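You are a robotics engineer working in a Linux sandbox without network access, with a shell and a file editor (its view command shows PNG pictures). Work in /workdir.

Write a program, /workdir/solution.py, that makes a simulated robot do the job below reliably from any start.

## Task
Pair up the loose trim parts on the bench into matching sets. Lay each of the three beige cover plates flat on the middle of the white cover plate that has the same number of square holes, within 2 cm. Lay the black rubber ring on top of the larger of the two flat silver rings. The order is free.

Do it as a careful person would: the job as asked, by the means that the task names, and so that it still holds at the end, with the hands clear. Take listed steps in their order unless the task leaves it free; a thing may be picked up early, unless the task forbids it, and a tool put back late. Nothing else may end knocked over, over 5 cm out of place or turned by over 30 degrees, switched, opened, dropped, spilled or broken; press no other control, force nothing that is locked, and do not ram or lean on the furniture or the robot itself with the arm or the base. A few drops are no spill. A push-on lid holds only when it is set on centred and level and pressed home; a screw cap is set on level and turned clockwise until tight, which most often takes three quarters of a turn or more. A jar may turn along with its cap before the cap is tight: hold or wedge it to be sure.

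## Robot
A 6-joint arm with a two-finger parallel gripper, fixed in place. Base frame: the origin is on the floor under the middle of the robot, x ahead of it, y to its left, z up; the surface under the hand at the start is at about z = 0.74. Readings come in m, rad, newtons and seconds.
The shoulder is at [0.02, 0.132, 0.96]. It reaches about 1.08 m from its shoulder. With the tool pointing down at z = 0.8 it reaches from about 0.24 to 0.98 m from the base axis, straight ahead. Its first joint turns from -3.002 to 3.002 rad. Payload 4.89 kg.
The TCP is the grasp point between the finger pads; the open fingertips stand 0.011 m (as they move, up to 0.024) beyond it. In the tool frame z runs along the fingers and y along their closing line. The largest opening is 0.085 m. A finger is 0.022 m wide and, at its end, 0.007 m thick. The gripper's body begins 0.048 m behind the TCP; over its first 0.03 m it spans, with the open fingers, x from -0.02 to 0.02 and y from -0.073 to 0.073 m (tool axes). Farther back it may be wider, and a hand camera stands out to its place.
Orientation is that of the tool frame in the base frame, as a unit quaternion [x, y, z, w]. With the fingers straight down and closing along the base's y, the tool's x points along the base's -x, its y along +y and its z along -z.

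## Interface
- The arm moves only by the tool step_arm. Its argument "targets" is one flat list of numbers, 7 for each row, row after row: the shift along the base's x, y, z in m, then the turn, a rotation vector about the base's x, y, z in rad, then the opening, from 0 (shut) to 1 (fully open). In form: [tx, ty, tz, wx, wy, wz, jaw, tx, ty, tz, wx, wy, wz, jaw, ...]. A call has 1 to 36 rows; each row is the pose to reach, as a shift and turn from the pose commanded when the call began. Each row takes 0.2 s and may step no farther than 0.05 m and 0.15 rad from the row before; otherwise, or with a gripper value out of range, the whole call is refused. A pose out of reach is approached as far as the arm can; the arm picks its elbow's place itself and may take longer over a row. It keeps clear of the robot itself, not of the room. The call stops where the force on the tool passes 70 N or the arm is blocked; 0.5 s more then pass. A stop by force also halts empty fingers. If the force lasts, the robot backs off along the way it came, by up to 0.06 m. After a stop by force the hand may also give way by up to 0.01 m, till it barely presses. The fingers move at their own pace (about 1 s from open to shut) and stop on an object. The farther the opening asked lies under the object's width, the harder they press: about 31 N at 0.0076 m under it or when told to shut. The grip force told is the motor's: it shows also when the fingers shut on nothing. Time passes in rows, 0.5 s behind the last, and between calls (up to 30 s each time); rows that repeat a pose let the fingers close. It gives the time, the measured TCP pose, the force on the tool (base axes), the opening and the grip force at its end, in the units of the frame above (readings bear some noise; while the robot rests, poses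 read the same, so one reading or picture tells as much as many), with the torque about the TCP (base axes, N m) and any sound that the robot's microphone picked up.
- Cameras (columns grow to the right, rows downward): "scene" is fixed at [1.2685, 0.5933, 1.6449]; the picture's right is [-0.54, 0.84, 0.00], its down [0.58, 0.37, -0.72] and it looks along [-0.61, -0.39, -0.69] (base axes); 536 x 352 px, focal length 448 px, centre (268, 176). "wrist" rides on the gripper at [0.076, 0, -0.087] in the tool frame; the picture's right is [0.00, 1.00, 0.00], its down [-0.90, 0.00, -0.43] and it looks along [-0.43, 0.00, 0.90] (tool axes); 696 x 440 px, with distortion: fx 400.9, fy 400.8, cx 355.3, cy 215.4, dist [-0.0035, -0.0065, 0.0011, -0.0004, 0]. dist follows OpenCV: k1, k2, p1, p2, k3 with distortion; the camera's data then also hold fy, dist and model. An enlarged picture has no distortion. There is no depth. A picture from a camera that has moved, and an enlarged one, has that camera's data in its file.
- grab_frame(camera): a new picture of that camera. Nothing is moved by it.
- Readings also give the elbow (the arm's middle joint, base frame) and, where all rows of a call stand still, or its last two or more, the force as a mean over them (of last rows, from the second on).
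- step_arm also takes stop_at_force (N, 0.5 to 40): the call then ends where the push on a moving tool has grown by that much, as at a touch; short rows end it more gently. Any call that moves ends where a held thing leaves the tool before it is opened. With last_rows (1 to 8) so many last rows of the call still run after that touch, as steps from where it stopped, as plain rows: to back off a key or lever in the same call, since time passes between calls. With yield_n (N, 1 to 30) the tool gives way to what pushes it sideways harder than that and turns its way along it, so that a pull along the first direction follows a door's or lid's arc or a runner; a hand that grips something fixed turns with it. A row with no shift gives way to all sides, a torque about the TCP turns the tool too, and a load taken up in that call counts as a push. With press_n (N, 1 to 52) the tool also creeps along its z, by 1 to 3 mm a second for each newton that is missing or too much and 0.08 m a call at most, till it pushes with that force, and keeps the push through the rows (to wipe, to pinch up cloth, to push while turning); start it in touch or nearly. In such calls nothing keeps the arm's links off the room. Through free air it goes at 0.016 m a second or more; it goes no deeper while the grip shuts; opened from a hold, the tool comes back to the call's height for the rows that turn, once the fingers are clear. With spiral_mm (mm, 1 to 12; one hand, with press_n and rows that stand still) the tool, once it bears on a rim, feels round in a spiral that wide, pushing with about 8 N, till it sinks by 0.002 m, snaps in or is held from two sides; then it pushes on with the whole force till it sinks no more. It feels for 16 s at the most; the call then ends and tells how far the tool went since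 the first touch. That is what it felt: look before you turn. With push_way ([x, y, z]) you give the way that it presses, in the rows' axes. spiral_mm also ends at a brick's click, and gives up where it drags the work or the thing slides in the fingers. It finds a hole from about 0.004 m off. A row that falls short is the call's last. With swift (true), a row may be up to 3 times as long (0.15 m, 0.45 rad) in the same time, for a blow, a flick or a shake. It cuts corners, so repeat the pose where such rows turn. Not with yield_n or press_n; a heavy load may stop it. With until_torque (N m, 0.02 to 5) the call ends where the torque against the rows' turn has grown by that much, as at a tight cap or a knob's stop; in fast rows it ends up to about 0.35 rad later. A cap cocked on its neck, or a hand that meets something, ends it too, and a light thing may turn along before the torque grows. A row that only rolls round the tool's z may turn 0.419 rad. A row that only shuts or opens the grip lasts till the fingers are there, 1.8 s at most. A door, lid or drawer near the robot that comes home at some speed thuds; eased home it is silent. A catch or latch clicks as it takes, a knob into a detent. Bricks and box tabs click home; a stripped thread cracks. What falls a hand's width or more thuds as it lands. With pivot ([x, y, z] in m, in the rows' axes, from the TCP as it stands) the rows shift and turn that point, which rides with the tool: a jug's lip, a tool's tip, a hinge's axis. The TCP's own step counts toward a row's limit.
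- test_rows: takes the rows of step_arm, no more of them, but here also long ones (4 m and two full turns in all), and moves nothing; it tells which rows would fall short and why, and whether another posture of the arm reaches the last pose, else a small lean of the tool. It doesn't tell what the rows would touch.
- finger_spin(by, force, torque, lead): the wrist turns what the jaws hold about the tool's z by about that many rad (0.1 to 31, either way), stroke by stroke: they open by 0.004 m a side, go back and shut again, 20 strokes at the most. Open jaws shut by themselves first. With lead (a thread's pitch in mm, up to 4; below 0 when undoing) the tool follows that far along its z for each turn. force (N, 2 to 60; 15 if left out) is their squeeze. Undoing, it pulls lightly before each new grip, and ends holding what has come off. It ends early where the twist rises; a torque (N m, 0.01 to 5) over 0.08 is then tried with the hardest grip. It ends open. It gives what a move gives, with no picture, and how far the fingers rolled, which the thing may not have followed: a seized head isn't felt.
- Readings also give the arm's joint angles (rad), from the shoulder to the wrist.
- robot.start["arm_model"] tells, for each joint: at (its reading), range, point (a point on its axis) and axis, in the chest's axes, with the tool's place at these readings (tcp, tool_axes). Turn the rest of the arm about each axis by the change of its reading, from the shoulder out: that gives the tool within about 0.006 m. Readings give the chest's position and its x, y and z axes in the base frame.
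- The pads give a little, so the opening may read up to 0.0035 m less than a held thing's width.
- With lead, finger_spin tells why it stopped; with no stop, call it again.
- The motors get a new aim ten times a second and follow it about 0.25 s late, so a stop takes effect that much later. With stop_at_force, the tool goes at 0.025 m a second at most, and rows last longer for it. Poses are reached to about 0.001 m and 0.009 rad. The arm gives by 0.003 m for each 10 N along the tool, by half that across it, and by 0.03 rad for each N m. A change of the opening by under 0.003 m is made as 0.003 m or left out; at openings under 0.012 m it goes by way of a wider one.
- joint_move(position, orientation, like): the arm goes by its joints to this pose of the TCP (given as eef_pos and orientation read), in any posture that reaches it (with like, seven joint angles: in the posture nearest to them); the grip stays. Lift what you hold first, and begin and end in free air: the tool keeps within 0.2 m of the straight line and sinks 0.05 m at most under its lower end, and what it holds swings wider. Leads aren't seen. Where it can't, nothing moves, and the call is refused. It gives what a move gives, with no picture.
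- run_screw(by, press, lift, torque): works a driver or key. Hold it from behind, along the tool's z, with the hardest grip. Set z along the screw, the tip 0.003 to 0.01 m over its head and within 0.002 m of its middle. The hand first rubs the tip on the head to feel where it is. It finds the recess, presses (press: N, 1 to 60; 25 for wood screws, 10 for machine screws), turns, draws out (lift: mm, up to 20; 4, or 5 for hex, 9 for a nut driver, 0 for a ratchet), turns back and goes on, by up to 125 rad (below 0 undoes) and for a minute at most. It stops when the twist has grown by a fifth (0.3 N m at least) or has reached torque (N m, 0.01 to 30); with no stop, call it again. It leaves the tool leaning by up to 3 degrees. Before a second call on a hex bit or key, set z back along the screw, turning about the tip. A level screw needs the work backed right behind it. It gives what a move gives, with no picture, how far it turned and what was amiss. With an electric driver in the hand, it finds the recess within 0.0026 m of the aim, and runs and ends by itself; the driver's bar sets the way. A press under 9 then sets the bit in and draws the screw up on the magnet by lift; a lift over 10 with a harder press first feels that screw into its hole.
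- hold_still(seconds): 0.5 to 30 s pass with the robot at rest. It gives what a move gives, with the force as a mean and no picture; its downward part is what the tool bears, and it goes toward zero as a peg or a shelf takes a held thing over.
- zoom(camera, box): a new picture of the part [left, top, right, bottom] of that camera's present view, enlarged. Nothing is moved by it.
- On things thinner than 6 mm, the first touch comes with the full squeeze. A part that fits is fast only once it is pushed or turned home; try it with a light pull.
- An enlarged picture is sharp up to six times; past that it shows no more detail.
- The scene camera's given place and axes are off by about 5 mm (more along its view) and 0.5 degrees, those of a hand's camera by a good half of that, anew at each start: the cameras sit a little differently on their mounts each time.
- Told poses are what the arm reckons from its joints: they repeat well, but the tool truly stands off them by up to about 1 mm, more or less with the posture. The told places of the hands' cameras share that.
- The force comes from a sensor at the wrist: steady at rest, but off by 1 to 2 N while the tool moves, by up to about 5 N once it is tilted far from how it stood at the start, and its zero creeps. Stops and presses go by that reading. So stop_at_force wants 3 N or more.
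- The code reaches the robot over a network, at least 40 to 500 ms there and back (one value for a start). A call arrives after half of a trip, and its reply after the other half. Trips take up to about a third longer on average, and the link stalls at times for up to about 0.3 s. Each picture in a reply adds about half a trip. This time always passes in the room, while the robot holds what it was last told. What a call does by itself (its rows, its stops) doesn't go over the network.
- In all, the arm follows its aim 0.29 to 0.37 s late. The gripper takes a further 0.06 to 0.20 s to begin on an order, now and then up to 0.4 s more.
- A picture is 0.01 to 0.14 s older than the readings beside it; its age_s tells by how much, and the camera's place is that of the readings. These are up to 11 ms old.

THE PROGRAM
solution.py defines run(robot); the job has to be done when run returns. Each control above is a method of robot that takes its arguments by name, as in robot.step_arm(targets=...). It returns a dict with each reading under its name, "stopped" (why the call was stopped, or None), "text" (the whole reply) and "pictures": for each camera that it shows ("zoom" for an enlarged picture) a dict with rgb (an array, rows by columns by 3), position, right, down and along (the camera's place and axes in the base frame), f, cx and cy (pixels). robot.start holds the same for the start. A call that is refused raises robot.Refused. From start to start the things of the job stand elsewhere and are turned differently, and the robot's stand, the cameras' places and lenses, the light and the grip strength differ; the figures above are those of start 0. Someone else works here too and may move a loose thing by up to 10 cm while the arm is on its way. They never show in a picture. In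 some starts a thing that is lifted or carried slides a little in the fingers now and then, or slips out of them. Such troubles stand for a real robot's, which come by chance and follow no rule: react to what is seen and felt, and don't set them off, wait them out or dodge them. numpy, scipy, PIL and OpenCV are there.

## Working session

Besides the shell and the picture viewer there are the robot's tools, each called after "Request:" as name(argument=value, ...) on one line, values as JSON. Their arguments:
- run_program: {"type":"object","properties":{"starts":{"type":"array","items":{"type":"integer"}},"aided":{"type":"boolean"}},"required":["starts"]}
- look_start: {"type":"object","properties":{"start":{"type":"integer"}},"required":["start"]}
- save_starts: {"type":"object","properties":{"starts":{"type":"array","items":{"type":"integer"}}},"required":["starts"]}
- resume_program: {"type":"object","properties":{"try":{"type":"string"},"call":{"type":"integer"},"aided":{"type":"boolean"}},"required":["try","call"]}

Start 0 reads:
time: 0.0
eef_pos: [0.5538, 0.2905, 0.9398]
orientation: [0.0, 1.0, 0.0, 0.001]
force: [0.0, 0.0, 0.0]
wrist_torque: [0.0, 0.0, 0.0]
width: 0.0851
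grip_force: 0.1
joint angles: [0.297, 0.269, 0.0, 1.803, 2.072, 1.571, 0.297]
elbow: [0.166, 0.0399, 1.37]
chest position: [0.0002, 0.0001, 0.96]
chest axes: [[1.0, 0.0, 0.0], [0.0, 1.0, 0.0], [0.0, 0.0, 1.0]]
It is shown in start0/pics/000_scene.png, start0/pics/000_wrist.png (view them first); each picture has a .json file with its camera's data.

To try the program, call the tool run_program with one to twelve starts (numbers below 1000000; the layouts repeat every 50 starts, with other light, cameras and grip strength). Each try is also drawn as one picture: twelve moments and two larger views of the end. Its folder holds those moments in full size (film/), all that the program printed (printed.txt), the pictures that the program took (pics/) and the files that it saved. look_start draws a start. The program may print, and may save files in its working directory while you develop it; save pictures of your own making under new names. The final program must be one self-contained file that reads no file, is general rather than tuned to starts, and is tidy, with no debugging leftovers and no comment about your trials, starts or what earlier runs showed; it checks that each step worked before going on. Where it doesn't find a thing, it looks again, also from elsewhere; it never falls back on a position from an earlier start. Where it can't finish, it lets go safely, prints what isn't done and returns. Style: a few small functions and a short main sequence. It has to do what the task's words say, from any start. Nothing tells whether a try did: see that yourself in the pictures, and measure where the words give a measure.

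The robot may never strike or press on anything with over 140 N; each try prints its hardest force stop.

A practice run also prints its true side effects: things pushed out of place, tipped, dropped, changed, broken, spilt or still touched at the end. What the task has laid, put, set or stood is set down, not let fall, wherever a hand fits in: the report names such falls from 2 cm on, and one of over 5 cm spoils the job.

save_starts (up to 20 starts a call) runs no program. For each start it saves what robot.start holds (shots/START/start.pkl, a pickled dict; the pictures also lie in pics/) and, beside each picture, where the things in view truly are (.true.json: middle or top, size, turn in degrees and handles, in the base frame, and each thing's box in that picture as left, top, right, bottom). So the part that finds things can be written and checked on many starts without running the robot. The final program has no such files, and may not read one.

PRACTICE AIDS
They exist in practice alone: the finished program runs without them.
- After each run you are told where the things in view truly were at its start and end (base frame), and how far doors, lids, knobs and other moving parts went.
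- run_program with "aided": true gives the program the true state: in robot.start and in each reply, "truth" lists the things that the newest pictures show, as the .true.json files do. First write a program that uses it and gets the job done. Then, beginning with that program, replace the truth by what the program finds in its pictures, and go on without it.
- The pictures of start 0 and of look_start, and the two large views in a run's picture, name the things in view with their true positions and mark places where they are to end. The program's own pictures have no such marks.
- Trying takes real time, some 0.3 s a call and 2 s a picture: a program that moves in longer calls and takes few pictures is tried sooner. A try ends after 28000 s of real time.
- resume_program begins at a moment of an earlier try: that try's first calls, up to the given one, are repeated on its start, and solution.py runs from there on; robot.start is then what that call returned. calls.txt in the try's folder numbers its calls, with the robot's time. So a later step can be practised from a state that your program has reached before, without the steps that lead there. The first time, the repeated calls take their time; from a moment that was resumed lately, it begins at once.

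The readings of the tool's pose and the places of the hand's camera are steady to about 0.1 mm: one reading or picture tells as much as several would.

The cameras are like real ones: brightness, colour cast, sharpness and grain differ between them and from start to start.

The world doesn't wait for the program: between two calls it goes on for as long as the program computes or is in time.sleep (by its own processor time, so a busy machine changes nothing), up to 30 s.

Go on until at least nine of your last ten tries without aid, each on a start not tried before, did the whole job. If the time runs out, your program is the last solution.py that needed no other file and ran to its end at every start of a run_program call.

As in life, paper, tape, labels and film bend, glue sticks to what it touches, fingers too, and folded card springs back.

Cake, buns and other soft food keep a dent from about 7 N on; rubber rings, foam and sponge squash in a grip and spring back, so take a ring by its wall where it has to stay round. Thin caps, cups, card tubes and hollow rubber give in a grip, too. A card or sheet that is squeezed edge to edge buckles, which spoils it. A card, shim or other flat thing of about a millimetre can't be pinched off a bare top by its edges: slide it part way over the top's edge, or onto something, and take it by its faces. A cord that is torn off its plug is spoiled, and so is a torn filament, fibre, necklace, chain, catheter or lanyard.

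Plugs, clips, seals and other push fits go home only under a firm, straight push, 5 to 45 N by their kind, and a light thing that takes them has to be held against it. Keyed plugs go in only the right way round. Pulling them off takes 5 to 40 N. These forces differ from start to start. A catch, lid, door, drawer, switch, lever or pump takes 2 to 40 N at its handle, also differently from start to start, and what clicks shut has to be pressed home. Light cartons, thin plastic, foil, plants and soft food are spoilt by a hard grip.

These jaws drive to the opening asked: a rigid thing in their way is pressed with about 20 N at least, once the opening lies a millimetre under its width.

```bash
cd /workdir; ls -laR . | head -50; cat start0/pics/*.json; nproc; python3 -c "import cv2,scipy,numpy;print(cv2.__version__,scipy.__version__,numpy.__version__)"
```

```text
.:
total 16
drwxr-xr-x  4 agent agent 4096 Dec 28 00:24 .
drwxr-xr-x 22 root  root  4096 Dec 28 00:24 ..
drwxr-xr-x  2 agent agent 4096 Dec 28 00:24 pics
drwxr-xr-x  3 agent agent 4096 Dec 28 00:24 start0

./pics:
total 8
drwxr-xr-x 2 agent agent 4096 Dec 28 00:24 .
drwxr-xr-x 4 agent agent 4096 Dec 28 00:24 ..

./start0:
total 12
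drwxr-xr-x 3 agent agent 4096 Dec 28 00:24 .
drwxr-xr-x 4 agent agent 4096 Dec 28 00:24 ..
drwxr-xr-x 2 agent agent 4096 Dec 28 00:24 pics

./start0/pics:
total 756
drwxr-xr-x 2 agent agent   4096 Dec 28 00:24 .
drwxr-xr-x 3 agent agent   4096 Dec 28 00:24 ..
-rw-r--r-- 1 agent agent    198 Jan  1  1970 000_scene.json
-rw-r--r-- 1 agent agent 362000 Jan  1  1970 000_scene.png
-rw-r--r-- 1 agent agent    273 Jan  1  1970 000_wrist.json
-rw-r--r-- 1 agent agent 391691 Jan  1  1970 000_wrist.png
{"position": [1.2685, 0.5933, 1.6449], "right": [-0.5397, 0.8419, 0.0], "down": [0.5829, 0.3737, -0.7215], "along": [-0.6074, -0.3894, -0.6924], "f": 448.0, "cx": 268.0, "cy": 176.0, "age_s": 0.105}{"position": [0.4775, 0.2899, 1.026], "right": [-0.0003, 1.0, -0.0013], "down": [0.9023, 0.0008, 0.431], "along": [0.431, -0.001, -0.9023], "f": 400.9, "cx": 355.3, "cy": 215.4, "fy": 400.8, "dist": [-0.0035, -0.0065, 0.0011, -0.0004, 0], "model": "radial", "age_s": 0.115}2
4.12.0 1.16.1 2.3.5
```

View /workdir/start0/pics/000_scene.png

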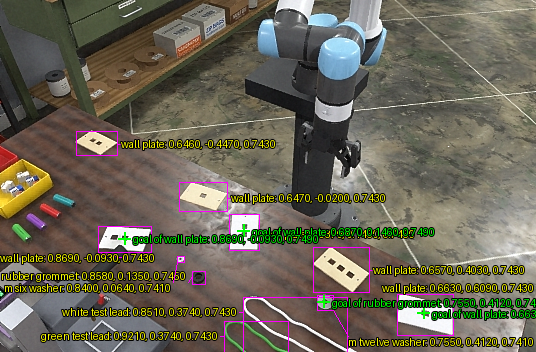

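View /workdir/start0/pics/000_wrist.png

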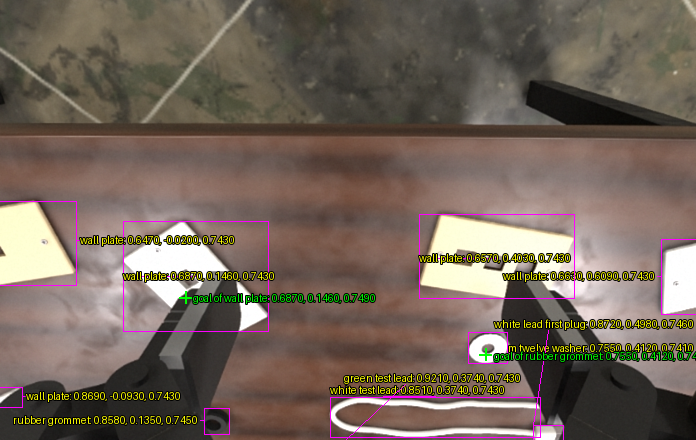

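Request:
save_starts(starts=[0,1,2,3,4,5,6,7,8,9,10,11,12,13,14,15,16,17,18,19])

```text
shots/0: start.pkl, pics/000_scene.true.json, pics/000_wrist.true.json
shots/1: start.pkl, pics/000_scene.true.json, pics/000_wrist.true.json
shots/2: start.pkl, pics/000_scene.true.json, pics/000_wrist.true.json
shots/3: start.pkl, pics/000_scene.true.json, pics/000_wrist.true.json
shots/4: start.pkl, pics/000_scene.true.json, pics/000_wrist.true.json
shots/5: start.pkl, pics/000_scene.true.json, pics/000_wrist.true.json
shots/6: start.pkl, pics/000_scene.true.json, pics/000_wrist.true.json
shots/7: start.pkl, pics/000_scene.true.json, pics/000_wrist.true.json
shots/8: start.pkl, pics/000_scene.true.json, pics/000_wrist.true.json
shots/9: start.pkl, pics/000_scene.true.json, pics/000_wrist.true.json
shots/10: start.pkl, pics/000_scene.true.json, pics/000_wrist.true.json
shots/11: start.pkl, pics/000_scene.true.json, pics/000_wrist.true.json
shots/12: start.pkl, pics/000_scene.true.json, pics/000_wrist.true.json
shots/13: start.pkl, pics/000_scene.true.json, pics/000_wrist.true.json
shots/14: start.pkl, pics/000_scene.true.json, pics/000_wrist.true.json
shots/15: start.pkl, pics/000_scene.true.json, pics/000_wrist.true.json
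shots/16: start.pkl, pics/000_scene.true.json, pics/000_wrist.true.json
shots/17: start.pkl, pics/000_scene.true.json, pics/000_wrist.true.json
shots/18: start.pkl, pics/000_scene.true.json, pics/000_wrist.true.json
shots/19: start.pkl, pics/000_scene.true.json, pics/000_wrist.true.json
```

```bash
cd /workdir; ls shots/0 shots/0/pics; cat shots/0/pics/000_scene.true.json; echo; python3 -c "
import pickle
d=pickle.load(open('shots/0/start.pkl','rb'))
for k,v in d.items():
    if k=='pictures':
        for c,p in v.items(): print(c,{a:(b.shape if a=='rgb' else b) for a,b in p.items()})
    else: print(k,repr(v))
"
python3 -c "
from PIL import Image
for g in range(4):
  W=Image.new('RGB',(536*3,352*2))
  for i in range(6):
    s=g*6+i
    if s<20: W.paste(Image.open(f'shots/{s}/pics/000_scene.png'),(536*(i%3),352*(i//3)))
  W.save(f'/tmp/m{g}.png')
"
```

```text
shots/0:
pics
start.pkl

shots/0/pics:
000_scene.json
000_scene.png
000_scene.true.json
000_wrist.json
000_wrist.png
000_wrist.true.json
{"time_s": 0.0, "things": [{"name": "wall plate", "centre": [0.646, -0.447, 0.743], "size": [0.07, 0.114, 0.007], "yaw": 0.0, "tilt": 0, "foot_top_z": [0.74, 0.746], "box": [76, 131, 117, 155]}, {"name": "wall plate", "centre": [0.687, 0.146, 0.743], "size": [0.07, 0.114, 0.007], "yaw": -58.0, "tilt": 0, "foot_top_z": [0.74, 0.746], "box": [229, 214, 259, 250]}, {"name": "wall plate", "centre": [0.647, -0.02, 0.743], "size": [0.07, 0.114, 0.007], "yaw": 10.0, "tilt": 0, "foot_top_z": [0.74, 0.746], "box": [179, 182, 227, 211]}, {"name": "wall plate", "centre": [0.663, 0.609, 0.743], "size": [0.07, 0.114, 0.007], "yaw": -163.0, "tilt": 0, "foot_top_z": [0.74, 0.746], "box": [397, 294, 453, 335]}, {"name": "wall plate", "centre": [0.657, 0.403, 0.743], "size": [0.07, 0.114, 0.007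], "yaw": -10.0, "tilt": 0, "foot_top_z": [0.74, 0.746], "box": [313, 247, 369, 292]}, {"name": "wall plate", "centre": [0.869, -0.093, 0.743], "size": [0.07, 0.114, 0.007], "yaw": -153.0, "tilt": 0, "foot_top_z": [0.74, 0.746], "box": [98, 226, 151, 252]}, {"name": "rubber grommet", "centre": [0.858, 0.135, 0.745], "size": [0.03, 0.03, 0.009], "yaw": 120.0, "tilt": 0, "foot_top_z": [0.74, 0.749], "box": [192, 271, 205, 284]}, {"name": "m twelve washer", "centre": [0.755, 0.412, 0.741], "size": [0.036, 0.036, 0.003], "yaw": 37.0, "tilt": 0, "foot_top_z": [0.74, 0.743], "box": [317, 295, 333, 310]}, {"name": "white test lead", "centre": [0.851, 0.374, 0.743], "corners": [[0.861, 0.267, 0.743], [0.872, 0.478, 0.746], [0.832, 0.503, 0.746], [0.84, 0.264, 0.743]], "top_z": 0.746, "box": [243, 297, 347, 352]}, {"name": "m six washer", "centre": [0.84, 0.064, 0.741], "size": [0.018, 0.018, 0.002], "yaw": -90.0, "tilt": 0, "foot_top_z": [0.74, 0.742], "box": [177, 256, 184, 262]}, {"name": "green test lead", "centre": [0.921, 0.374, 0.743], "corners": [[0.931, 0.267, 0.743], [0.942, 0.478, 0.746], [0.902, 0.503, 0.746], [0.91, 0.264, 0.743]], "top_z": 0.746, "box": [224, 321, 288, 352]}, {"name": "white lead first plug", "centre": [0.872, 0.498, 0.746], "size": [0.014, 0.012, 0.04], "yaw": 0.0, "tilt": 90, "foot_top_z": [0.74, 0.752]}]}
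stopped None
text 'time: 0.0\neef_pos: [0.5538, 0.2905, 0.9398]\norientation: [0.0, 1.0, 0.0, 0.001]\nforce: [0.0, 0.0, 0.0]\nwrist_torque: [0.0, 0.0, 0.0]\nwidth: 0.0851\ngrip_force: 0.1\njoint angles: [0.297, 0.269, 0.0, 1.803, 2.072, 1.571, 0.297]\nelbow: [0.166, 0.0399, 1.37]\nchest position: [0.0002, 0.0001, 0.96]\nchest axes: [[1.0, 0.0, 0.0], [0.0, 1.0, 0.0], [0.0, 0.0, 1.0]]'
time 0.0
eef_pos [0.5538, 0.2905, 0.9398]
orientation [0.0, 1.0, 0.0, 0.001]
force [0.0, 0.0, 0.0]
wrist_torque [0.0, 0.0, 0.0]
width 0.0851
grip_force 0.1
joint angles [0.297, 0.269, 0.0, 1.803, 2.072, 1.571, 0.297]
elbow [0.166, 0.0399, 1.37]
chest position [0.0002, 0.0001, 0.96]
chest axes [[1.0, 0.0, 0.0], [0.0, 1.0, 0.0], [0.0, 0.0, 1.0]]
scene {'position': array([1.2685, 0.5933, 1.6449]), 'right': array([-0.5397,  0.8419,  0.    ]), 'down': array([ 0.5829,  0.3737, -0.7215]), 'along': array([-0.6074, -0.3894, -0.6924]), 'f': 448.0, 'cx': 268.0, 'cy': 176.0, 'age_s': 0.105, 'rgb': (352, 536, 3)}
wrist {'position': array([0.4775, 0.2899, 1.026 ]), 'right': array([-3.0e-04,  1.0e+00, -1.3e-03]), 'down': array([9.023e-01, 8.000e-04, 4.310e-01]), 'along': array([ 0.431 , -0.001 , -0.9023]), 'f': 400.9, 'cx': 355.3, 'cy': 215.4, 'fy': 400.8, 'dist': array([-0.0035, -0.0065,  0.0011, -0.0004,  0.    ]), 'model': 'radial', 'age_s': 0.115, 'rgb': (440, 696, 3)}
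arm_model {'at': [0.29601, 0.26896, 0.0, 1.80223, 2.07188, 1.57167, 0.29583], 'range': [[-2.96706, 2.96706], [-1.65806, 1.95477], [0.0, 0.0], [0.03491, 2.86234], [-1.15192, 4.76475], [-2.96706, 2.96706], [-3.05433, 3.05433]], 'point': [[0.06, 0.0, 0.0], [0.0197, 0.132, 0.0], [0.0197, 0.132, 0.0], [0.166, 0.0396, 0.4097], [0.495, 0.14, 0.2217], [0.4579, 0.2615, 0.2217], [0.5537, 0.2906, 0.1218]], 'axis': [[0.0, 0.0, 1.0], [-0.2918, 0.9565, 0.0], [0.0, 0.0, 0.0], [-0.2918, 0.9565, 0.0], [0.2918, -0.9565, 0.0], [-0.9565, -0.2918, -0.0008], [0.001, -0.0006, -1.0]], 'slides': [False, False, False, False, False, False, False], 'tcp': [0.5538, 0.2905, -0.0203], 'tool_axes': [[-1.0, -0.0002, -0.001], [-0.0002, 1.0, -0.0006], [0.001, -0.0006, -1.0]]}
```

View /tmp/m0.png

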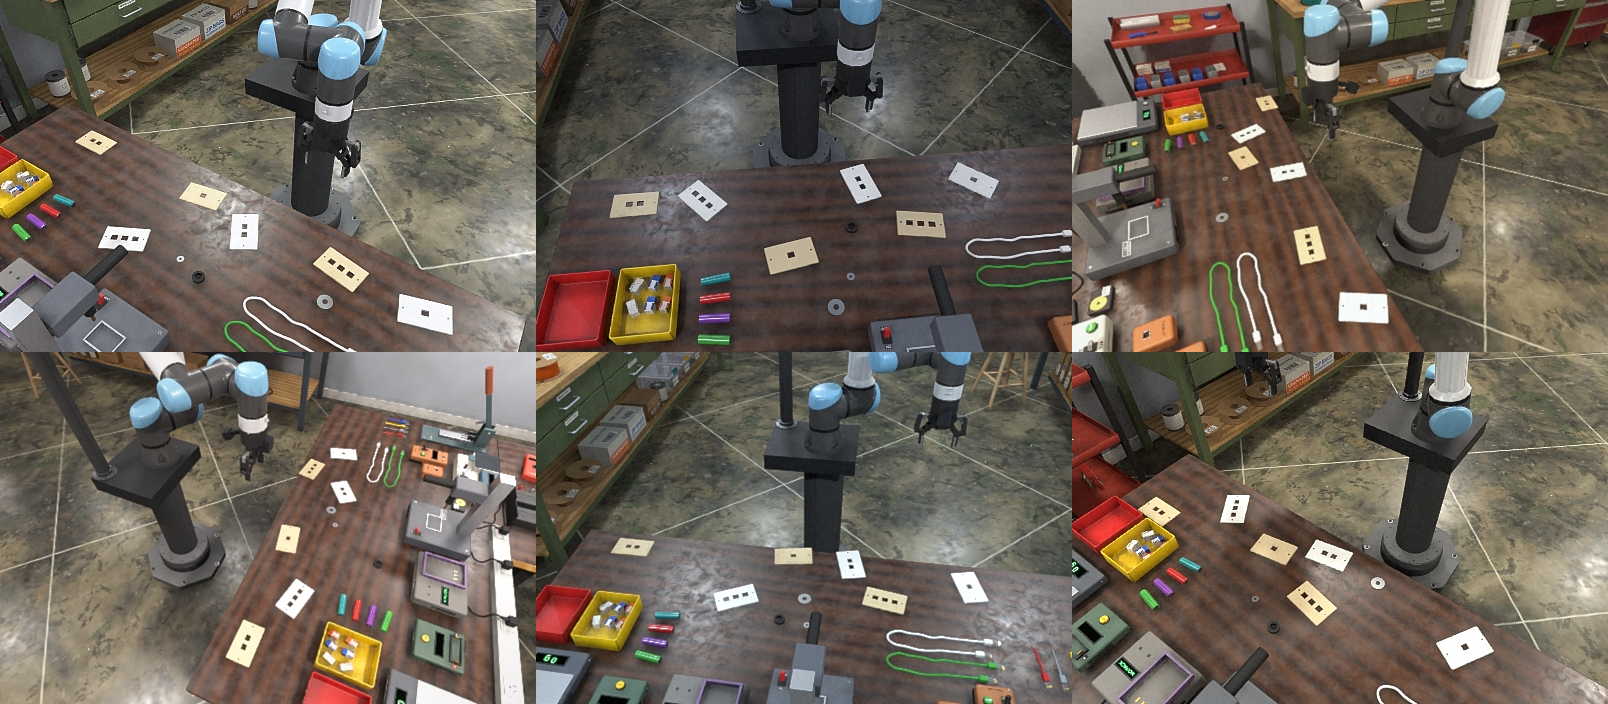

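View /tmp/m1.png

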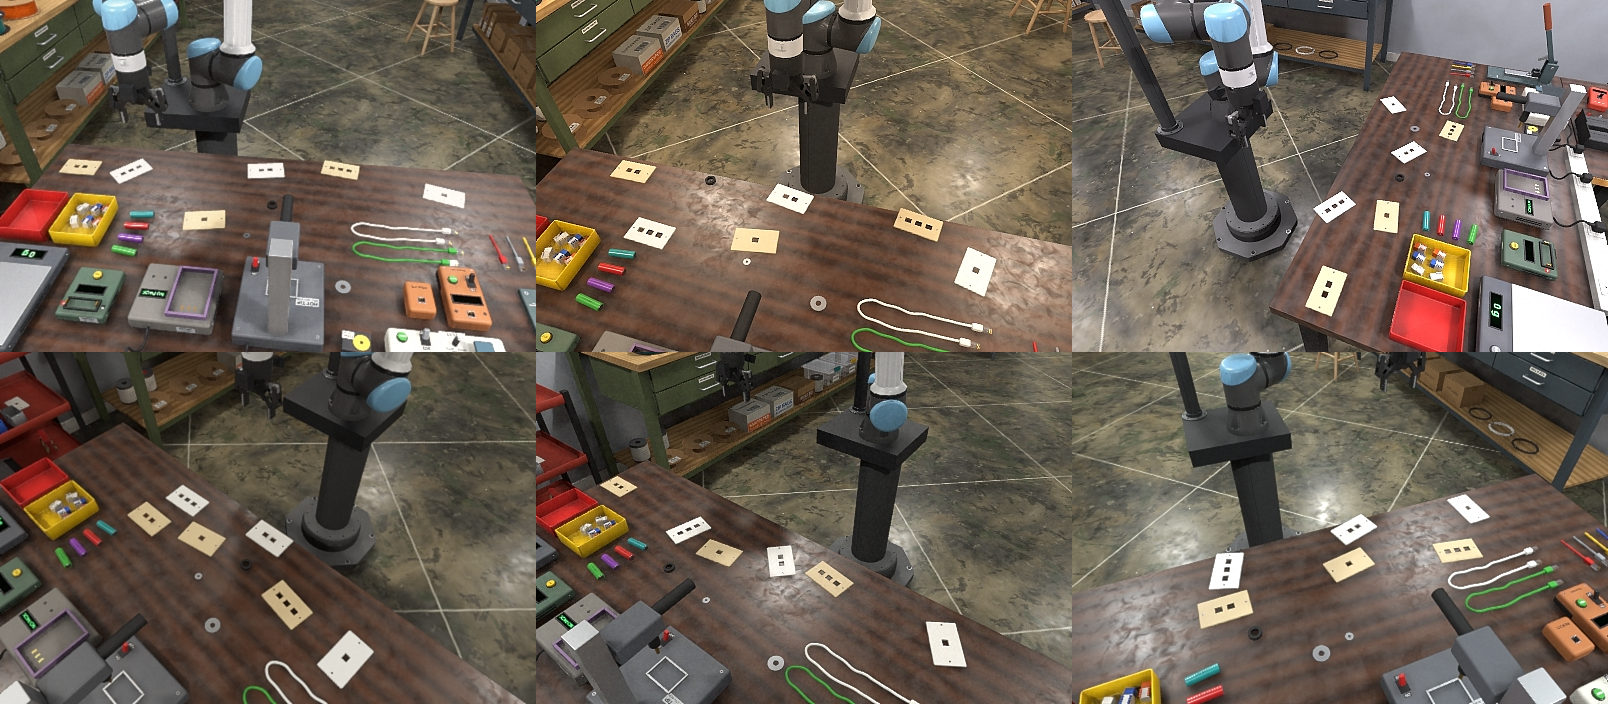

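```bash
cd /workdir; python3 -c "
import json,pickle,numpy as np
for s in range(20):
    d=pickle.load(open(f'shots/{s}/start.pkl','rb'))
    T={}
    for c in ('scene','wrist'):
        for t in json.load(open(f'shots/{s}/pics/000_{c}.true.json'))['things']:
            T[(t['name'],tuple(t['centre']))]=t
    print(s,d['eef_pos'],d['orientation'],d['chest position'],d['joint angles'],d['pictures']['scene']['position'],d['pictures']['scene']['f'],d['pictures']['scene']['rgb'].shape,d['pictures']['wrist']['f'],d['pictures']['wrist']['rgb'].shape)
    print('   P',[(t['centre'][0],t['centre'][1],t['yaw']) for t in T.values() if t['name']=='wall plate'],set((tuple(t['size']),t['centre'][2]) for t in T.values() if t['name']=='wall plate'))
    print('   R',[(t['name'],t['centre'],t.get('size')) for t in T.values() if t['name']!='wall plate' and 'lead' not in t['name']])
"
```

```text
0 [0.5538, 0.2905, 0.9398] [0.0, 1.0, 0.0, 0.001] [0.0002, 0.0001, 0.96] [0.297, 0.269, 0.0, 1.803, 2.072, 1.571, 0.297] [1.2685 0.5933 1.6449] 448.0 (352, 536, 3) 400.9 (440, 696, 3)
   P [(0.646, -0.447, 0.0), (0.687, 0.146, -58.0), (0.647, -0.02, 10.0), (0.663, 0.609, -163.0), (0.657, 0.403, -10.0), (0.869, -0.093, -153.0)] {((0.07, 0.114, 0.007), 0.743)}
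   R [('rubber grommet', [0.858, 0.135, 0.745], [0.03, 0.03, 0.009]), ('m twelve washer', [0.755, 0.412, 0.741], [0.036, 0.036, 0.003]), ('m six washer', [0.84, 0.064, 0.741], [0.018, 0.018, 0.002])]
1 [0.5934, 0.0662, 0.9288] [0.001, 1.0, 0.0, 0.0] [-0.0002, 0.0, 0.9601] [-0.127, 0.206, 0.0, 1.916, 2.122, 1.571, -0.127] [ 1.3464 -0.1202  1.6492] 432.2 (352, 536, 3) 400.9 (440, 696, 3)
   P [(0.693, -0.478, 0.0), (0.683, 0.098, -76.0), (0.873, -0.099, 10.0), (0.702, 0.396, -40.0), (0.82, 0.222, -10.0), (0.696, -0.31, 132.0)] {((0.07, 0.114, 0.007), 0.743)}
   R [('rubber grommet', [0.813, 0.053, 0.745], [0.03, 0.03, 0.009]), ('m twelve washer', [1.005, -0.013, 0.741], [0.036, 0.036, 0.003]), ('m six washer', [0.938, 0.03, 0.741], [0.018, 0.018, 0.002])]
2 [0.6017, 0.1311, 0.99] [0.0, 1.0, 0.0, 0.0] [-0.0, -0.0001, 0.9602] [-0.005, 0.183, 0.0, 1.768, 1.951, 1.571, -0.005] [0.888  0.8246 1.4989] 327.1 (352, 536, 3) 400.9 (440, 696, 3)
   P [(0.629, -0.484, 0.0), (0.686, -0.005, -98.0), (0.81, -0.145, 10.0), (0.676, 0.527, -118.0), (0.728, 0.306, -10.0), (0.757, -0.287, -73.0)] {((0.07, 0.114, 0.007), 0.743)}
   R [('rubber grommet', [0.851, -0.377, 0.745], [0.03, 0.03, 0.009]), ('m twelve washer', [0.93, 0.107, 0.741], [0.036, 0.036, 0.003])]
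3 [0.5412, -0.1121, 0.9928] [0.0, 1.0, 0.0, 0.0] [-0.0, -0.0001, 0.9601] [-0.503, 0.031, 0.0, 1.932, 1.963, 1.571, -0.503] [ 0.8448 -0.747   1.6066] 299.7 (352, 536, 3) 400.9 (440, 696, 3)
   P [(0.695, -0.532, 0.0), (0.804, 0.158, 34.0), (0.68, -0.147, 10.0), (0.747, 0.393, 107.0), (0.647, 0.239, -10.0), (0.778, -0.351, 165.0)] {((0.07, 0.114, 0.007), 0.743)}
   R [('rubber grommet', [0.994, -0.129, 0.745], [0.03, 0.03, 0.009]), ('m twelve washer', [0.785, 0.044, 0.741], [0.036, 0.036, 0.003]), ('m six washer', [0.818, -0.02, 0.741], [0.018, 0.018, 0.002])]
4 [0.3861, 0.3699, 1.0273] [0.0, 1.0, 0.0, 0.0] [-0.0, -0.0001, 0.9601] [0.572, 0.0, 0.0, 1.869, 1.869, 1.571, 0.572] [1.701  0.1561 1.7604] 483.6 (352, 536, 3) 400.9 (440, 696, 3)
   P [(0.668, -0.526, 0.0), (0.646, 0.149, -76.0), (0.636, -0.026, 10.0), (0.69, 0.49, -76.0), (0.775, 0.253, -10.0), (0.824, -0.158, 27.0)] {((0.07, 0.114, 0.007), 0.743)}
   R [('rubber grommet', [0.884, -0.024, 0.745], [0.03, 0.03, 0.009]), ('m twelve washer', [0.801, 0.032, 0.741], [0.036, 0.036, 0.003])]
5 [0.4772, -0.3737, 1.029] [0.001, 1.0, 0.0, 0.0] [0.0001, 0.0, 0.96] [-0.972, 0.159, 0.0, 1.693, 1.854, 1.571, -0.972] [1.2043 0.4144 1.6426] 405.9 (352, 536, 3) 400.9 (440, 696, 3)
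   P [(0.839, -0.504, 0.0), (0.67, 0.007, -169.0), (0.743, -0.13, 10.0), (0.699, 0.423, 58.0), (0.815, 0.06, -10.0), (0.696, -0.328, -55.0)] {((0.07, 0.114, 0.007), 0.743)}
   R [('rubber grommet', [0.923, 0.029, 0.744], [0.03, 0.03, 0.009]), ('m twelve washer', [0.668, 0.164, 0.741], [0.036, 0.036, 0.003])]
6 [0.5, -0.0664, 0.9868] [0.0, 1.0, 0.0, -0.001] [-0.0, -0.0001, 0.96] [-0.456, -0.084, 0.0, 2.059, 1.974, 1.571, -0.456] [1.4079 0.3629 1.578 ] 417.7 (352, 536, 3) 400.9 (440, 696, 3)
   P [(0.426, -0.342, 0.0), (0.375, 0.249, 9.0), (0.613, 0.105, 10.0), (0.432, 0.79, 164.0), (0.344, 0.486, -10.0), (0.426, -0.175, -133.0)] {((0.07, 0.114, 0.007), 0.743)}
   R [('rubber grommet', [0.533, 0.286, 0.745], [0.03, 0.03, 0.009]), ('m twelve washer', [0.792, 0.482, 0.741], [0.036, 0.036, 0.003]), ('lithium cell', [0.618, -0.07, 0.749], [0.066, 0.017, 0.018]), ('keystone jack', [0.616, -0.17, 0.755], [0.017, 0.031, 0.022]), ('lithium cell', [0.662, -0.07, 0.749], [0.066, 0.017, 0.018]), ('keystone jack', [0.617, -0.201, 0.755], [0.017, 0.031, 0.022]), ('keystone jack', [0.668, -0.172, 0.755], [0.017, 0.031, 0.022]), ('keystone jack', [0.621, -0.237, 0.755], [0.017, 0.031, 0.022]), ('lithium cell', [0.706, -0.07, 0.749], [0.066, 0.017, 0.018]), ('keystone jack', [0.666, -0.204, 0.755], [0.017, 0.031, 0.022])]
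7 [0.5579, 0.0549, 0.9977] [0.0, 1.0, 0.0, 0.0] [-0.0001, -0.0001, 0.9599] [-0.161, 0.044, 0.0, 1.906, 1.95, 1.571, -0.161] [1.3429 0.3224 1.6058] 415.3 (352, 536, 3) 400.9 (440, 696, 3)
   P [(0.654, -0.403, 0.0), (0.635, 0.074, -10.0), (0.792, 0.029, 10.0), (0.738, 0.563, -106.0), (0.634, 0.421, -10.0), (0.84, -0.241, -4.0)] {((0.07, 0.114, 0.007), 0.743)}
   R [('rubber grommet', [0.63, -0.167, 0.744], [0.03, 0.03, 0.009]), ('m twelve washer', [0.915, 0.224, 0.741], [0.036, 0.036, 0.003]), ('m six washer', [0.855, 0.03, 0.741], [0.018, 0.018, 0.002])]
8 [0.3798, -0.2911, 0.9965] [0.0, 1.0, 0.0, 0.0] [0.0001, 0.0001, 0.96] [-1.052, -0.127, 0.0, 2.072, 1.946, 1.571, -1.052] [ 0.8122 -0.8099  1.496 ] 308.4 (352, 536, 3) 400.9 (440, 696, 3)
   P [(0.669, -0.512, 0.0), (0.758, 0.073, -36.0), (0.753, -0.237, 10.0), (0.631, 0.355, 42.0), (0.892, 0.259, -10.0), (0.593, -0.259, 149.0)] {((0.07, 0.114, 0.007), 0.743)}
   R [('rubber grommet', [0.755, -0.068, 0.744], [0.03, 0.03, 0.009]), ('m twelve washer', [0.752, 0.22, 0.741], [0.036, 0.036, 0.003])]
9 [0.4606, -0.0635, 0.9726] [0.001, 1.0, 0.0, 0.0] [-0.0, 0.0002, 0.9601] [-0.494, -0.173, 0.0, 2.175, 2.002, 1.571, -0.492] [1.0941 0.5292 1.5688] 371.9 (352, 536, 3) 400.9 (440, 696, 3)
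   P [(0.816, -0.166, 0.0), (0.639, 0.136, -179.0), (0.764, -0.001, 10.0), (0.774, 0.481, -95.0), (0.76, 0.299, -10.0), (0.697, -0.137, 3.0)] {((0.07, 0.114, 0.007), 0.743)}
   R [('rubber grommet', [0.745, 0.149, 0.745], [0.03, 0.03, 0.009]), ('m twelve washer', [0.917, 0.204, 0.741], [0.036, 0.036, 0.003])]
10 [0.4472, -0.3482, 0.9925] [0.0, 1.0, 0.0, 0.0] [-0.0, -0.0001, 0.9601] [-0.993, 0.094, 0.0, 1.864, 1.958, 1.571, -0.993] [1.3792 0.6143 1.5382] 409.2 (352, 536, 3) 400.9 (440, 696, 3)
   P [(0.823, -0.575, 0.0), (0.772, 0.094, -46.0), (0.85, -0.065, 10.0), (0.756, 0.557, 123.0), (0.748, 0.236, -10.0), (0.835, -0.209, -105.0)] {((0.07, 0.114, 0.007), 0.743)}
   R [('rubber grommet', [0.973, -0.13, 0.745], [0.03, 0.03, 0.009]), ('m twelve washer', [1.022, 0.281, 0.741], [0.036, 0.036, 0.003])]
11 [0.3926, 0.4024, 1.0188] [0.001, 1.0, 0.001, 0.0] [0.0, -0.0002, 0.9599] [0.62, 0.077, 0.0, 1.813, 1.89, 1.569, 0.621] [ 1.321  -0.1514  1.4604] 373.6 (352, 536, 3) 400.9 (440, 696, 3)
   P [(0.775, -0.206, 0.0), (0.638, 0.17, -162.0), (0.753, 0.107, 10.0), (0.677, 0.522, -88.0), (0.811, 0.392, -10.0), (0.663, -0.183, -108.0)] {((0.07, 0.114, 0.007), 0.743)}
   R [('rubber grommet', [0.862, -0.156, 0.745], [0.03, 0.03, 0.009]), ('m twelve washer', [0.956, -0.039, 0.741], [0.036, 0.036, 0.003])]
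12 [0.5484, 0.012, 0.9478] [0.0, 1.0, 0.0, 0.0] [-0.0, -0.0001, 0.9602] [-0.253, 0.068, 0.0, 2.019, 2.087, 1.571, -0.253] [ 1.1029 -0.3254  1.632 ] 392.4 (352, 536, 3) 400.9 (440, 696, 3)
   P [(0.735, -0.455, 0.0), (0.657, 0.161, -93.0), (0.765, -0.043, 10.0), (0.659, 0.286, -91.0), (0.774, 0.264, -10.0), (0.684, -0.23, -39.0)] {((0.07, 0.114, 0.007), 0.743)}
   R [('rubber grommet', [0.802, -0.221, 0.744], [0.03, 0.03, 0.009]), ('m twelve washer', [0.769, 0.154, 0.741], [0.036, 0.036, 0.003]), ('m six washer', [0.837, 0.08, 0.741], [0.018, 0.018, 0.002])]
13 [0.4157, -0.1354, 0.9349] [0.0, 1.0, 0.0, 0.0] [0.0001, 0.0001, 0.9599] [-0.723, -0.192, 0.0, 2.299, 2.107, 1.571, -0.723] [0.8422 0.5295 1.6732] 282.7 (352, 536, 3) 400.9 (440, 696, 3)
   P [(0.67, -0.575, 0.0), (0.731, 0.026, -92.0), (0.674, -0.086, 10.0), (0.803, 0.415, -90.0), (0.755, 0.192, -10.0), (0.808, -0.408, -115.0)] {((0.07, 0.114, 0.007), 0.743)}
   R [('rubber grommet', [0.91, -0.055, 0.745], [0.03, 0.03, 0.009]), ('m twelve washer', [0.924, 0.159, 0.741], [0.036, 0.036, 0.003])]
14 [0.3432, 0.4018, 0.9942] [0.0, 1.0, 0.0, 0.0] [-0.0001, 0.0001, 0.96] [0.681, 0.024, 0.0, 1.936, 1.96, 1.571, 0.681] [ 0.6052 -0.4576  1.6113] 344.3 (352, 536, 3) 400.9 (440, 696, 3)
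   P [(0.892, -0.163, 0.0), (0.788, 0.064, 22.0), (0.664, 0.037, 10.0), (0.796, 0.518, 33.0), (0.677, 0.351, -10.0), (0.684, -0.117, 24.0)] {((0.07, 0.114, 0.007), 0.743)}
   R [('rubber grommet', [0.824, -0.222, 0.745], [0.03, 0.03, 0.009]), ('m twelve washer', [0.772, 0.407, 0.741], [0.036, 0.036, 0.003])]
15 [0.4837, -0.1741, 0.9891] [0.0, 1.0, 0.0, 0.0] [0.0001, 0.0002, 0.9599] [-0.686, -0.054, 0.0, 2.026, 1.974, 1.571, -0.688] [0.958  0.8079 1.4771] 347.8 (352, 536, 3) 400.9 (440, 696, 3)
   P [(0.677, -0.493, 0.0), (0.676, -0.023, 179.0), (0.786, -0.059, 10.0), (0.69, 0.501, 23.0), (0.775, 0.347, -10.0), (0.76, -0.203, 0.0)] {((0.07, 0.114, 0.007), 0.743)}
   R [('rubber grommet', [0.87, -0.24, 0.745], [0.03, 0.03, 0.009]), ('m twelve washer', [0.928, 0.203, 0.741], [0.036, 0.036, 0.003])]
16 [0.546, -0.2603, 0.9631] [0.0, 1.0, 0.0, 0.0] [0.0, 0.0001, 0.9601] [-0.738, 0.195, 0.0, 1.829, 2.025, 1.571, -0.738] [ 1.3075 -0.7307  1.4465] 418.4 (352, 536, 3) 400.9 (440, 696, 3)
   P [(0.73, -0.598, 0.0), (0.773, 0.084, -66.0), (0.824, -0.275, 10.0), (0.687, 0.244, -113.0), (0.936, 0.177, -10.0), (0.653, -0.312, 66.0)] {((0.07, 0.114, 0.007), 0.743)}
   R [('rubber grommet', [0.807, -0.103, 0.745], [0.03, 0.03, 0.009]), ('m twelve washer', [0.994, 0.021, 0.741], [0.036, 0.036, 0.003]), ('lithium cell', [0.918, -0.32, 0.749], [0.066, 0.017, 0.018])]
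17 [0.5536, -0.2415, 0.9666] [0.001, 1.0, -0.002, 0.001] [-0.0001, -0.0001, 0.9599] [-0.7, 0.187, 0.0, 1.831, 2.021, 1.573, -0.698] [ 1.5773 -0.3218  1.4664] 419.5 (352, 536, 3) 400.9 (440, 696, 3)
   P [(0.854, -0.43, 0.0), (0.805, 0.083, -94.0), (0.973, -0.093, 10.0), (0.79, 0.638, 122.0), (0.994, 0.178, -10.0), (0.87, -0.276, 60.0)] {((0.07, 0.114, 0.007), 0.743)}
   R [('rubber grommet', [0.93, -0.185, 0.744], [0.03, 0.03, 0.009]), ('m twelve washer', [0.92, 0.114, 0.741], [0.036, 0.036, 0.003])]
18 [0.4848, -0.2654, 1.018] [0.002, 1.0, 0.001, 0.001] [-0.0, -0.0, 0.9601] [-0.829, 0.026, 0.0, 1.869, 1.895, 1.569, -0.827] [1.4779 0.3803 1.5118] 451.5 (352, 536, 3) 400.9 (440, 696, 3)
   P [(0.683, -0.439, 0.0), (0.732, 0.059, 126.0), (0.913, -0.05, 10.0), (0.732, 0.532, 73.0), (0.76, 0.212, -10.0), (0.966, -0.196, -28.0)] {((0.07, 0.114, 0.007), 0.743)}
   R [('rubber grommet', [0.91, 0.056, 0.745], [0.03, 0.03, 0.009]), ('m twelve washer', [0.914, 0.114, 0.741], [0.036, 0.036, 0.003])]
19 [0.5592, 0.0335, 1.0141] [0.0, 1.0, 0.0, 0.0] [0.0002, 0.0, 0.9599] [-0.204, 0.028, 0.0, 1.876, 1.904, 1.571, -0.204] [1.0894 0.3186 1.6649] 395.6 (352, 536, 3) 400.9 (440, 696, 3)
   P [(0.746, -0.513, 0.0), (0.658, 0.144, -108.0), (0.663, -0.047, 10.0), (0.678, 0.291, -174.0), (0.852, 0.183, -10.0), (0.647, -0.321, -95.0)] {((0.07, 0.114, 0.007), 0.743)}
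   R [('rubber grommet', [1.027, -0.067, 0.744], [0.03, 0.03, 0.009]), ('m twelve washer', [0.757, 0.222, 0.741], [0.036, 0.036, 0.003])]
```

View /tmp/m2.png

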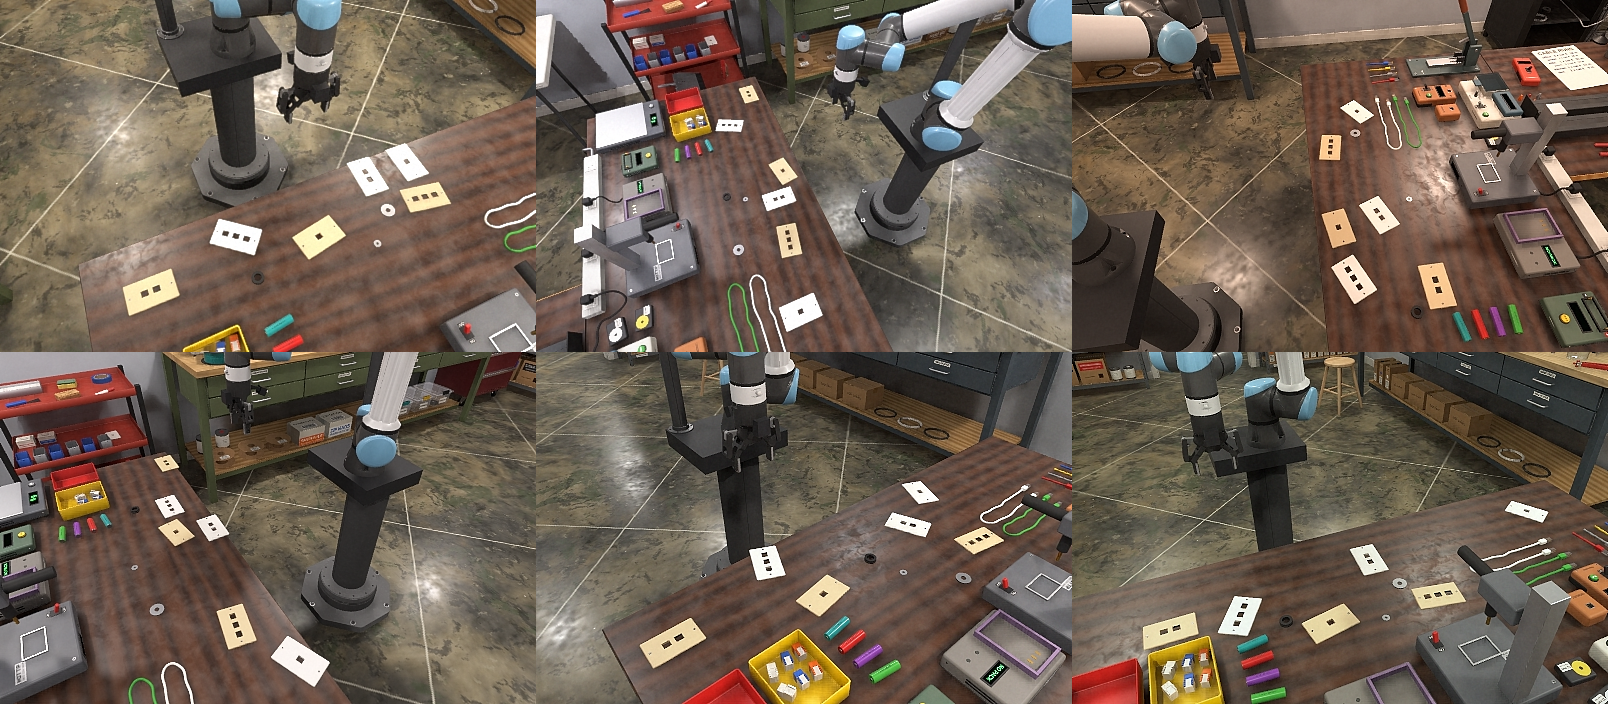

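Request:
save_starts(starts=[20,21,22,23,24,25,26,27,28,29,30,31,32,33,34,35])

```text
shots/20: start.pkl, pics/000_scene.true.json, pics/000_wrist.true.json
shots/21: start.pkl, pics/000_scene.true.json, pics/000_wrist.true.json
shots/22: start.pkl, pics/000_scene.true.json, pics/000_wrist.true.json
shots/23: start.pkl, pics/000_scene.true.json, pics/000_wrist.true.json
shots/24: start.pkl, pics/000_scene.true.json, pics/000_wrist.true.json
shots/25: start.pkl, pics/000_scene.true.json, pics/000_wrist.true.json
shots/26: start.pkl, pics/000_scene.true.json, pics/000_wrist.true.json
shots/27: start.pkl, pics/000_scene.true.json, pics/000_wrist.true.json
shots/28: start.pkl, pics/000_scene.true.json, pics/000_wrist.true.json
shots/29: start.pkl, pics/000_scene.true.json, pics/000_wrist.true.json
shots/30: start.pkl, pics/000_scene.true.json, pics/000_wrist.true.json
shots/31: start.pkl, pics/000_scene.true.json, pics/000_wrist.true.json
shots/32: start.pkl, pics/000_scene.true.json, pics/000_wrist.true.json
shots/33: start.pkl, pics/000_scene.true.json, pics/000_wrist.true.json
shots/34: start.pkl, pics/000_scene.true.json, pics/000_wrist.true.json
shots/35: start.pkl, pics/000_scene.true.json, pics/000_wrist.true.json
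```

```bash
cd /workdir; cat > truth.py <<'E'
import json,pickle,numpy as np
def truth(s):
    T={}
    for c in ('scene','wrist'):
        for t in json.load(open(f'shots/{s}/pics/000_{c}.true.json'))['things']:
            T[(t['name'],tuple(t['centre']))]=t
    return list(T.values())
def start(s): return pickle.load(open(f'shots/{s}/start.pkl','rb'))
E
python3 -c "
from truth import *
for s in range(36):
    T=truth(s);d=start(s)
    o=[]
    for t in T:
        if t['name'] in('wall plate','rubber grommet','m twelve washer'):
            x,y,z=t['centre'];r=np.hypot(x-.06,y)
            if r>.89:o.append((t['name'][:6],x,y,t['yaw'],round(r,3)))
    lead=[t['centre'] for t in T if t['name']=='white test lead']
    P=np.array([t['centre'] for t in T if t['name']=='wall plate'])
    print(s,len(P),sum(t['name'] in('rubber grommet','m twelve washer') for t in T),'lead',lead,P.min(0),P.max(0),d['arm_model']['point'][0],o)
"
python3 -c "
from PIL import Image
for g in range(3,6):
  W=Image.new('RGB',(536*3,352*2))
  for i in range(6):
    s=g*6+i
    W.paste(Image.open(f'shots/{s}/pics/000_scene.png'),(536*(i%3),352*(i//3)))
  W.save(f'/tmp/m{g}.png')
"
```

```text
0 6 2 lead [[0.851, 0.374, 0.743]] [ 0.646 -0.447  0.743] [0.869 0.609 0.743] [0.06, 0.0, 0.0] []
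1 6 2 lead [] [ 0.683 -0.478  0.743] [0.873 0.396 0.743] [0.06, 0.0, 0.0] [('m twel', 1.005, -0.013, -121.0, np.float64(0.945))]
2 6 2 lead [] [ 0.629 -0.484  0.743] [0.81  0.527 0.743] [0.06, 0.0, 0.0] []
3 6 2 lead [] [ 0.647 -0.532  0.743] [0.804 0.393 0.743] [0.06, 0.0, 0.0] [('rubber', 0.994, -0.129, 137.0, np.float64(0.943))]
4 6 2 lead [] [ 0.636 -0.526  0.743] [0.824 0.49  0.743] [0.06, 0.0, 0.0] []
5 6 2 lead [] [ 0.67  -0.504  0.743] [0.839 0.423 0.743] [0.06, 0.0, 0.0] [('wall p', 0.839, -0.504, 0.0, np.float64(0.928))]
6 6 2 lead [] [ 0.344 -0.342  0.743] [0.613 0.79  0.743] [0.06, 0.0, 0.0] []
7 6 2 lead [] [ 0.634 -0.403  0.743] [0.84  0.563 0.743] [0.06, 0.0, 0.0] []
8 6 2 lead [] [ 0.593 -0.512  0.743] [0.892 0.355 0.743] [0.06, 0.0, 0.0] []
9 6 2 lead [] [ 0.639 -0.166  0.743] [0.816 0.481 0.743] [0.06, 0.0, 0.0] []
10 6 2 lead [] [ 0.748 -0.575  0.743] [0.85  0.557 0.743] [0.06, 0.0, 0.0] [('wall p', 0.823, -0.575, 0.0, np.float64(0.955)), ('wall p', 0.756, 0.557, 123.0, np.float64(0.891)), ('rubber', 0.973, -0.13, 72.0, np.float64(0.922)), ('m twel', 1.022, 0.281, 62.0, np.float64(1.002))]
11 6 2 lead [] [ 0.638 -0.206  0.743] [0.811 0.522 0.743] [0.06, 0.0, 0.0] [('m twel', 0.956, -0.039, -23.0, np.float64(0.897))]
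12 6 2 lead [] [ 0.657 -0.455  0.743] [0.774 0.286 0.743] [0.06, 0.0, 0.0] []
13 6 2 lead [] [ 0.67  -0.575  0.743] [0.808 0.415 0.743] [0.06, 0.0, 0.0] []
14 6 2 lead [] [ 0.664 -0.163  0.743] [0.892 0.518 0.743] [0.06, 0.0, 0.0] [('wall p', 0.796, 0.518, 33.0, np.float64(0.9))]
15 6 2 lead [] [ 0.676 -0.493  0.743] [0.786 0.501 0.743] [0.06, 0.0, 0.0] [('m twel', 0.928, 0.203, -144.0, np.float64(0.891))]
16 6 2 lead [] [ 0.653 -0.598  0.743] [0.936 0.244 0.743] [0.06, 0.0, 0.0] [('wall p', 0.73, -0.598, 0.0, np.float64(0.898)), ('wall p', 0.936, 0.177, -10.0, np.float64(0.894)), ('m twel', 0.994, 0.021, -151.0, np.float64(0.934))]
17 6 2 lead [] [ 0.79  -0.43   0.743] [0.994 0.638 0.743] [0.06, 0.0, 0.0] [('wall p', 0.854, -0.43, 0.0, np.float64(0.903)), ('wall p', 0.973, -0.093, 10.0, np.float64(0.918)), ('wall p', 0.79, 0.638, 122.0, np.float64(0.97)), ('wall p', 0.994, 0.178, -10.0, np.float64(0.951))]
18 6 2 lead [] [ 0.683 -0.439  0.743] [0.966 0.532 0.743] [0.06, 0.0, 0.0] [('wall p', 0.966, -0.196, -28.0, np.float64(0.927))]
19 6 2 lead [] [ 0.647 -0.513  0.743] [0.852 0.291 0.743] [0.06, 0.0, 0.0] [('rubber', 1.027, -0.067, 64.0, np.float64(0.969))]
20 6 2 lead [] [ 0.038 -0.808  0.743] [0.734 0.051 0.743] [0.06, 0.0, 0.0] []
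21 6 2 lead [] [ 0.693 -0.344  0.743] [0.803 0.579 0.743] [0.06, 0.0, 0.0] [('rubber', 0.973, -0.004, -176.0, np.float64(0.913))]
22 6 2 lead [] [ 0.593 -0.447  0.743] [0.758 0.462 0.743] [0.06, 0.0, 0.0] []
23 6 2 lead [] [ 0.627 -0.355  0.743] [0.834 0.701 0.743] [0.06, 0.0, 0.0] [('wall p', 0.627, 0.701, 119.0, np.float64(0.902))]
24 6 2 lead [] [ 0.626 -0.537  0.743] [0.835 0.449 0.743] [0.06, 0.0, 0.0] [('wall p', 0.815, -0.537, 0.0, np.float64(0.926)), ('m twel', 0.937, 0.228, 117.0, np.float64(0.906))]
25 6 2 lead [] [ 0.598 -0.447  0.743] [0.861 0.562 0.743] [0.06, 0.0, 0.0] []
26 6 2 lead [] [ 0.744 -0.484  0.743] [0.998 0.488 0.743] [0.06, 0.0, 0.0] [('wall p', 0.998, -0.033, 10.0, np.float64(0.939)), ('rubber', 0.921, -0.233, 111.0, np.float64(0.892)), ('m twel', 0.964, 0.293, 6.0, np.float64(0.95))]
27 6 2 lead [] [ 0.649 -0.412  0.743] [0.794 0.367 0.743] [0.06, 0.0, 0.0] [('rubber', 0.985, -0.029, -111.0, np.float64(0.925))]
28 6 2 lead [] [ 0.64  -0.374  0.743] [0.816 0.627 0.743] [0.06, 0.0, 0.0] [('wall p', 0.798, 0.627, -176.0, np.float64(0.968))]
29 6 2 lead [] [ 0.722 -0.436  0.743] [0.936 0.467 0.743] [0.06, 0.0, 0.0] [('wall p', 0.825, 0.467, -79.0, np.float64(0.896))]
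30 6 2 lead [] [ 0.657 -0.37   0.743] [0.927 0.707 0.743] [0.06, 0.0, 0.0] [('wall p', 0.727, 0.707, -110.0, np.float64(0.972))]
31 6 2 lead [] [ 0.712 -0.312  0.743] [0.912 0.421 0.743] [0.06, 0.0, 0.0] [('rubber', 0.993, -0.094, -94.0, np.float64(0.938)), ('m twel', 1.074, -0.04, 76.0, np.float64(1.015))]
32 6 2 lead [] [ 0.589 -0.276  0.743] [0.766 0.376 0.743] [0.06, 0.0, 0.0] []
33 6 2 lead [] [ 0.713 -0.46   0.743] [0.872 0.406 0.743] [0.06, 0.0, 0.0] [('rubber', 0.982, 0.048, -175.0, np.float64(0.923)), ('m twel', 0.965, 0.173, -170.0, np.float64(0.921))]
34 6 2 lead [] [ 0.651 -0.457  0.743] [0.824 0.46  0.743] [0.06, 0.0, 0.0] [('rubber', 1.018, 0.009, 148.0, np.float64(0.958)), ('m twel', 0.97, 0.198, 93.0, np.float64(0.931))]
35 6 2 lead [] [ 0.619 -0.552  0.743] [0.72  0.544 0.743] [0.06, 0.0, 0.0] [('rubber', 0.953, -0.072, 77.0, np.float64(0.896)), ('m twel', 0.926, 0.222, -87.0, np.float64(0.894))]
```

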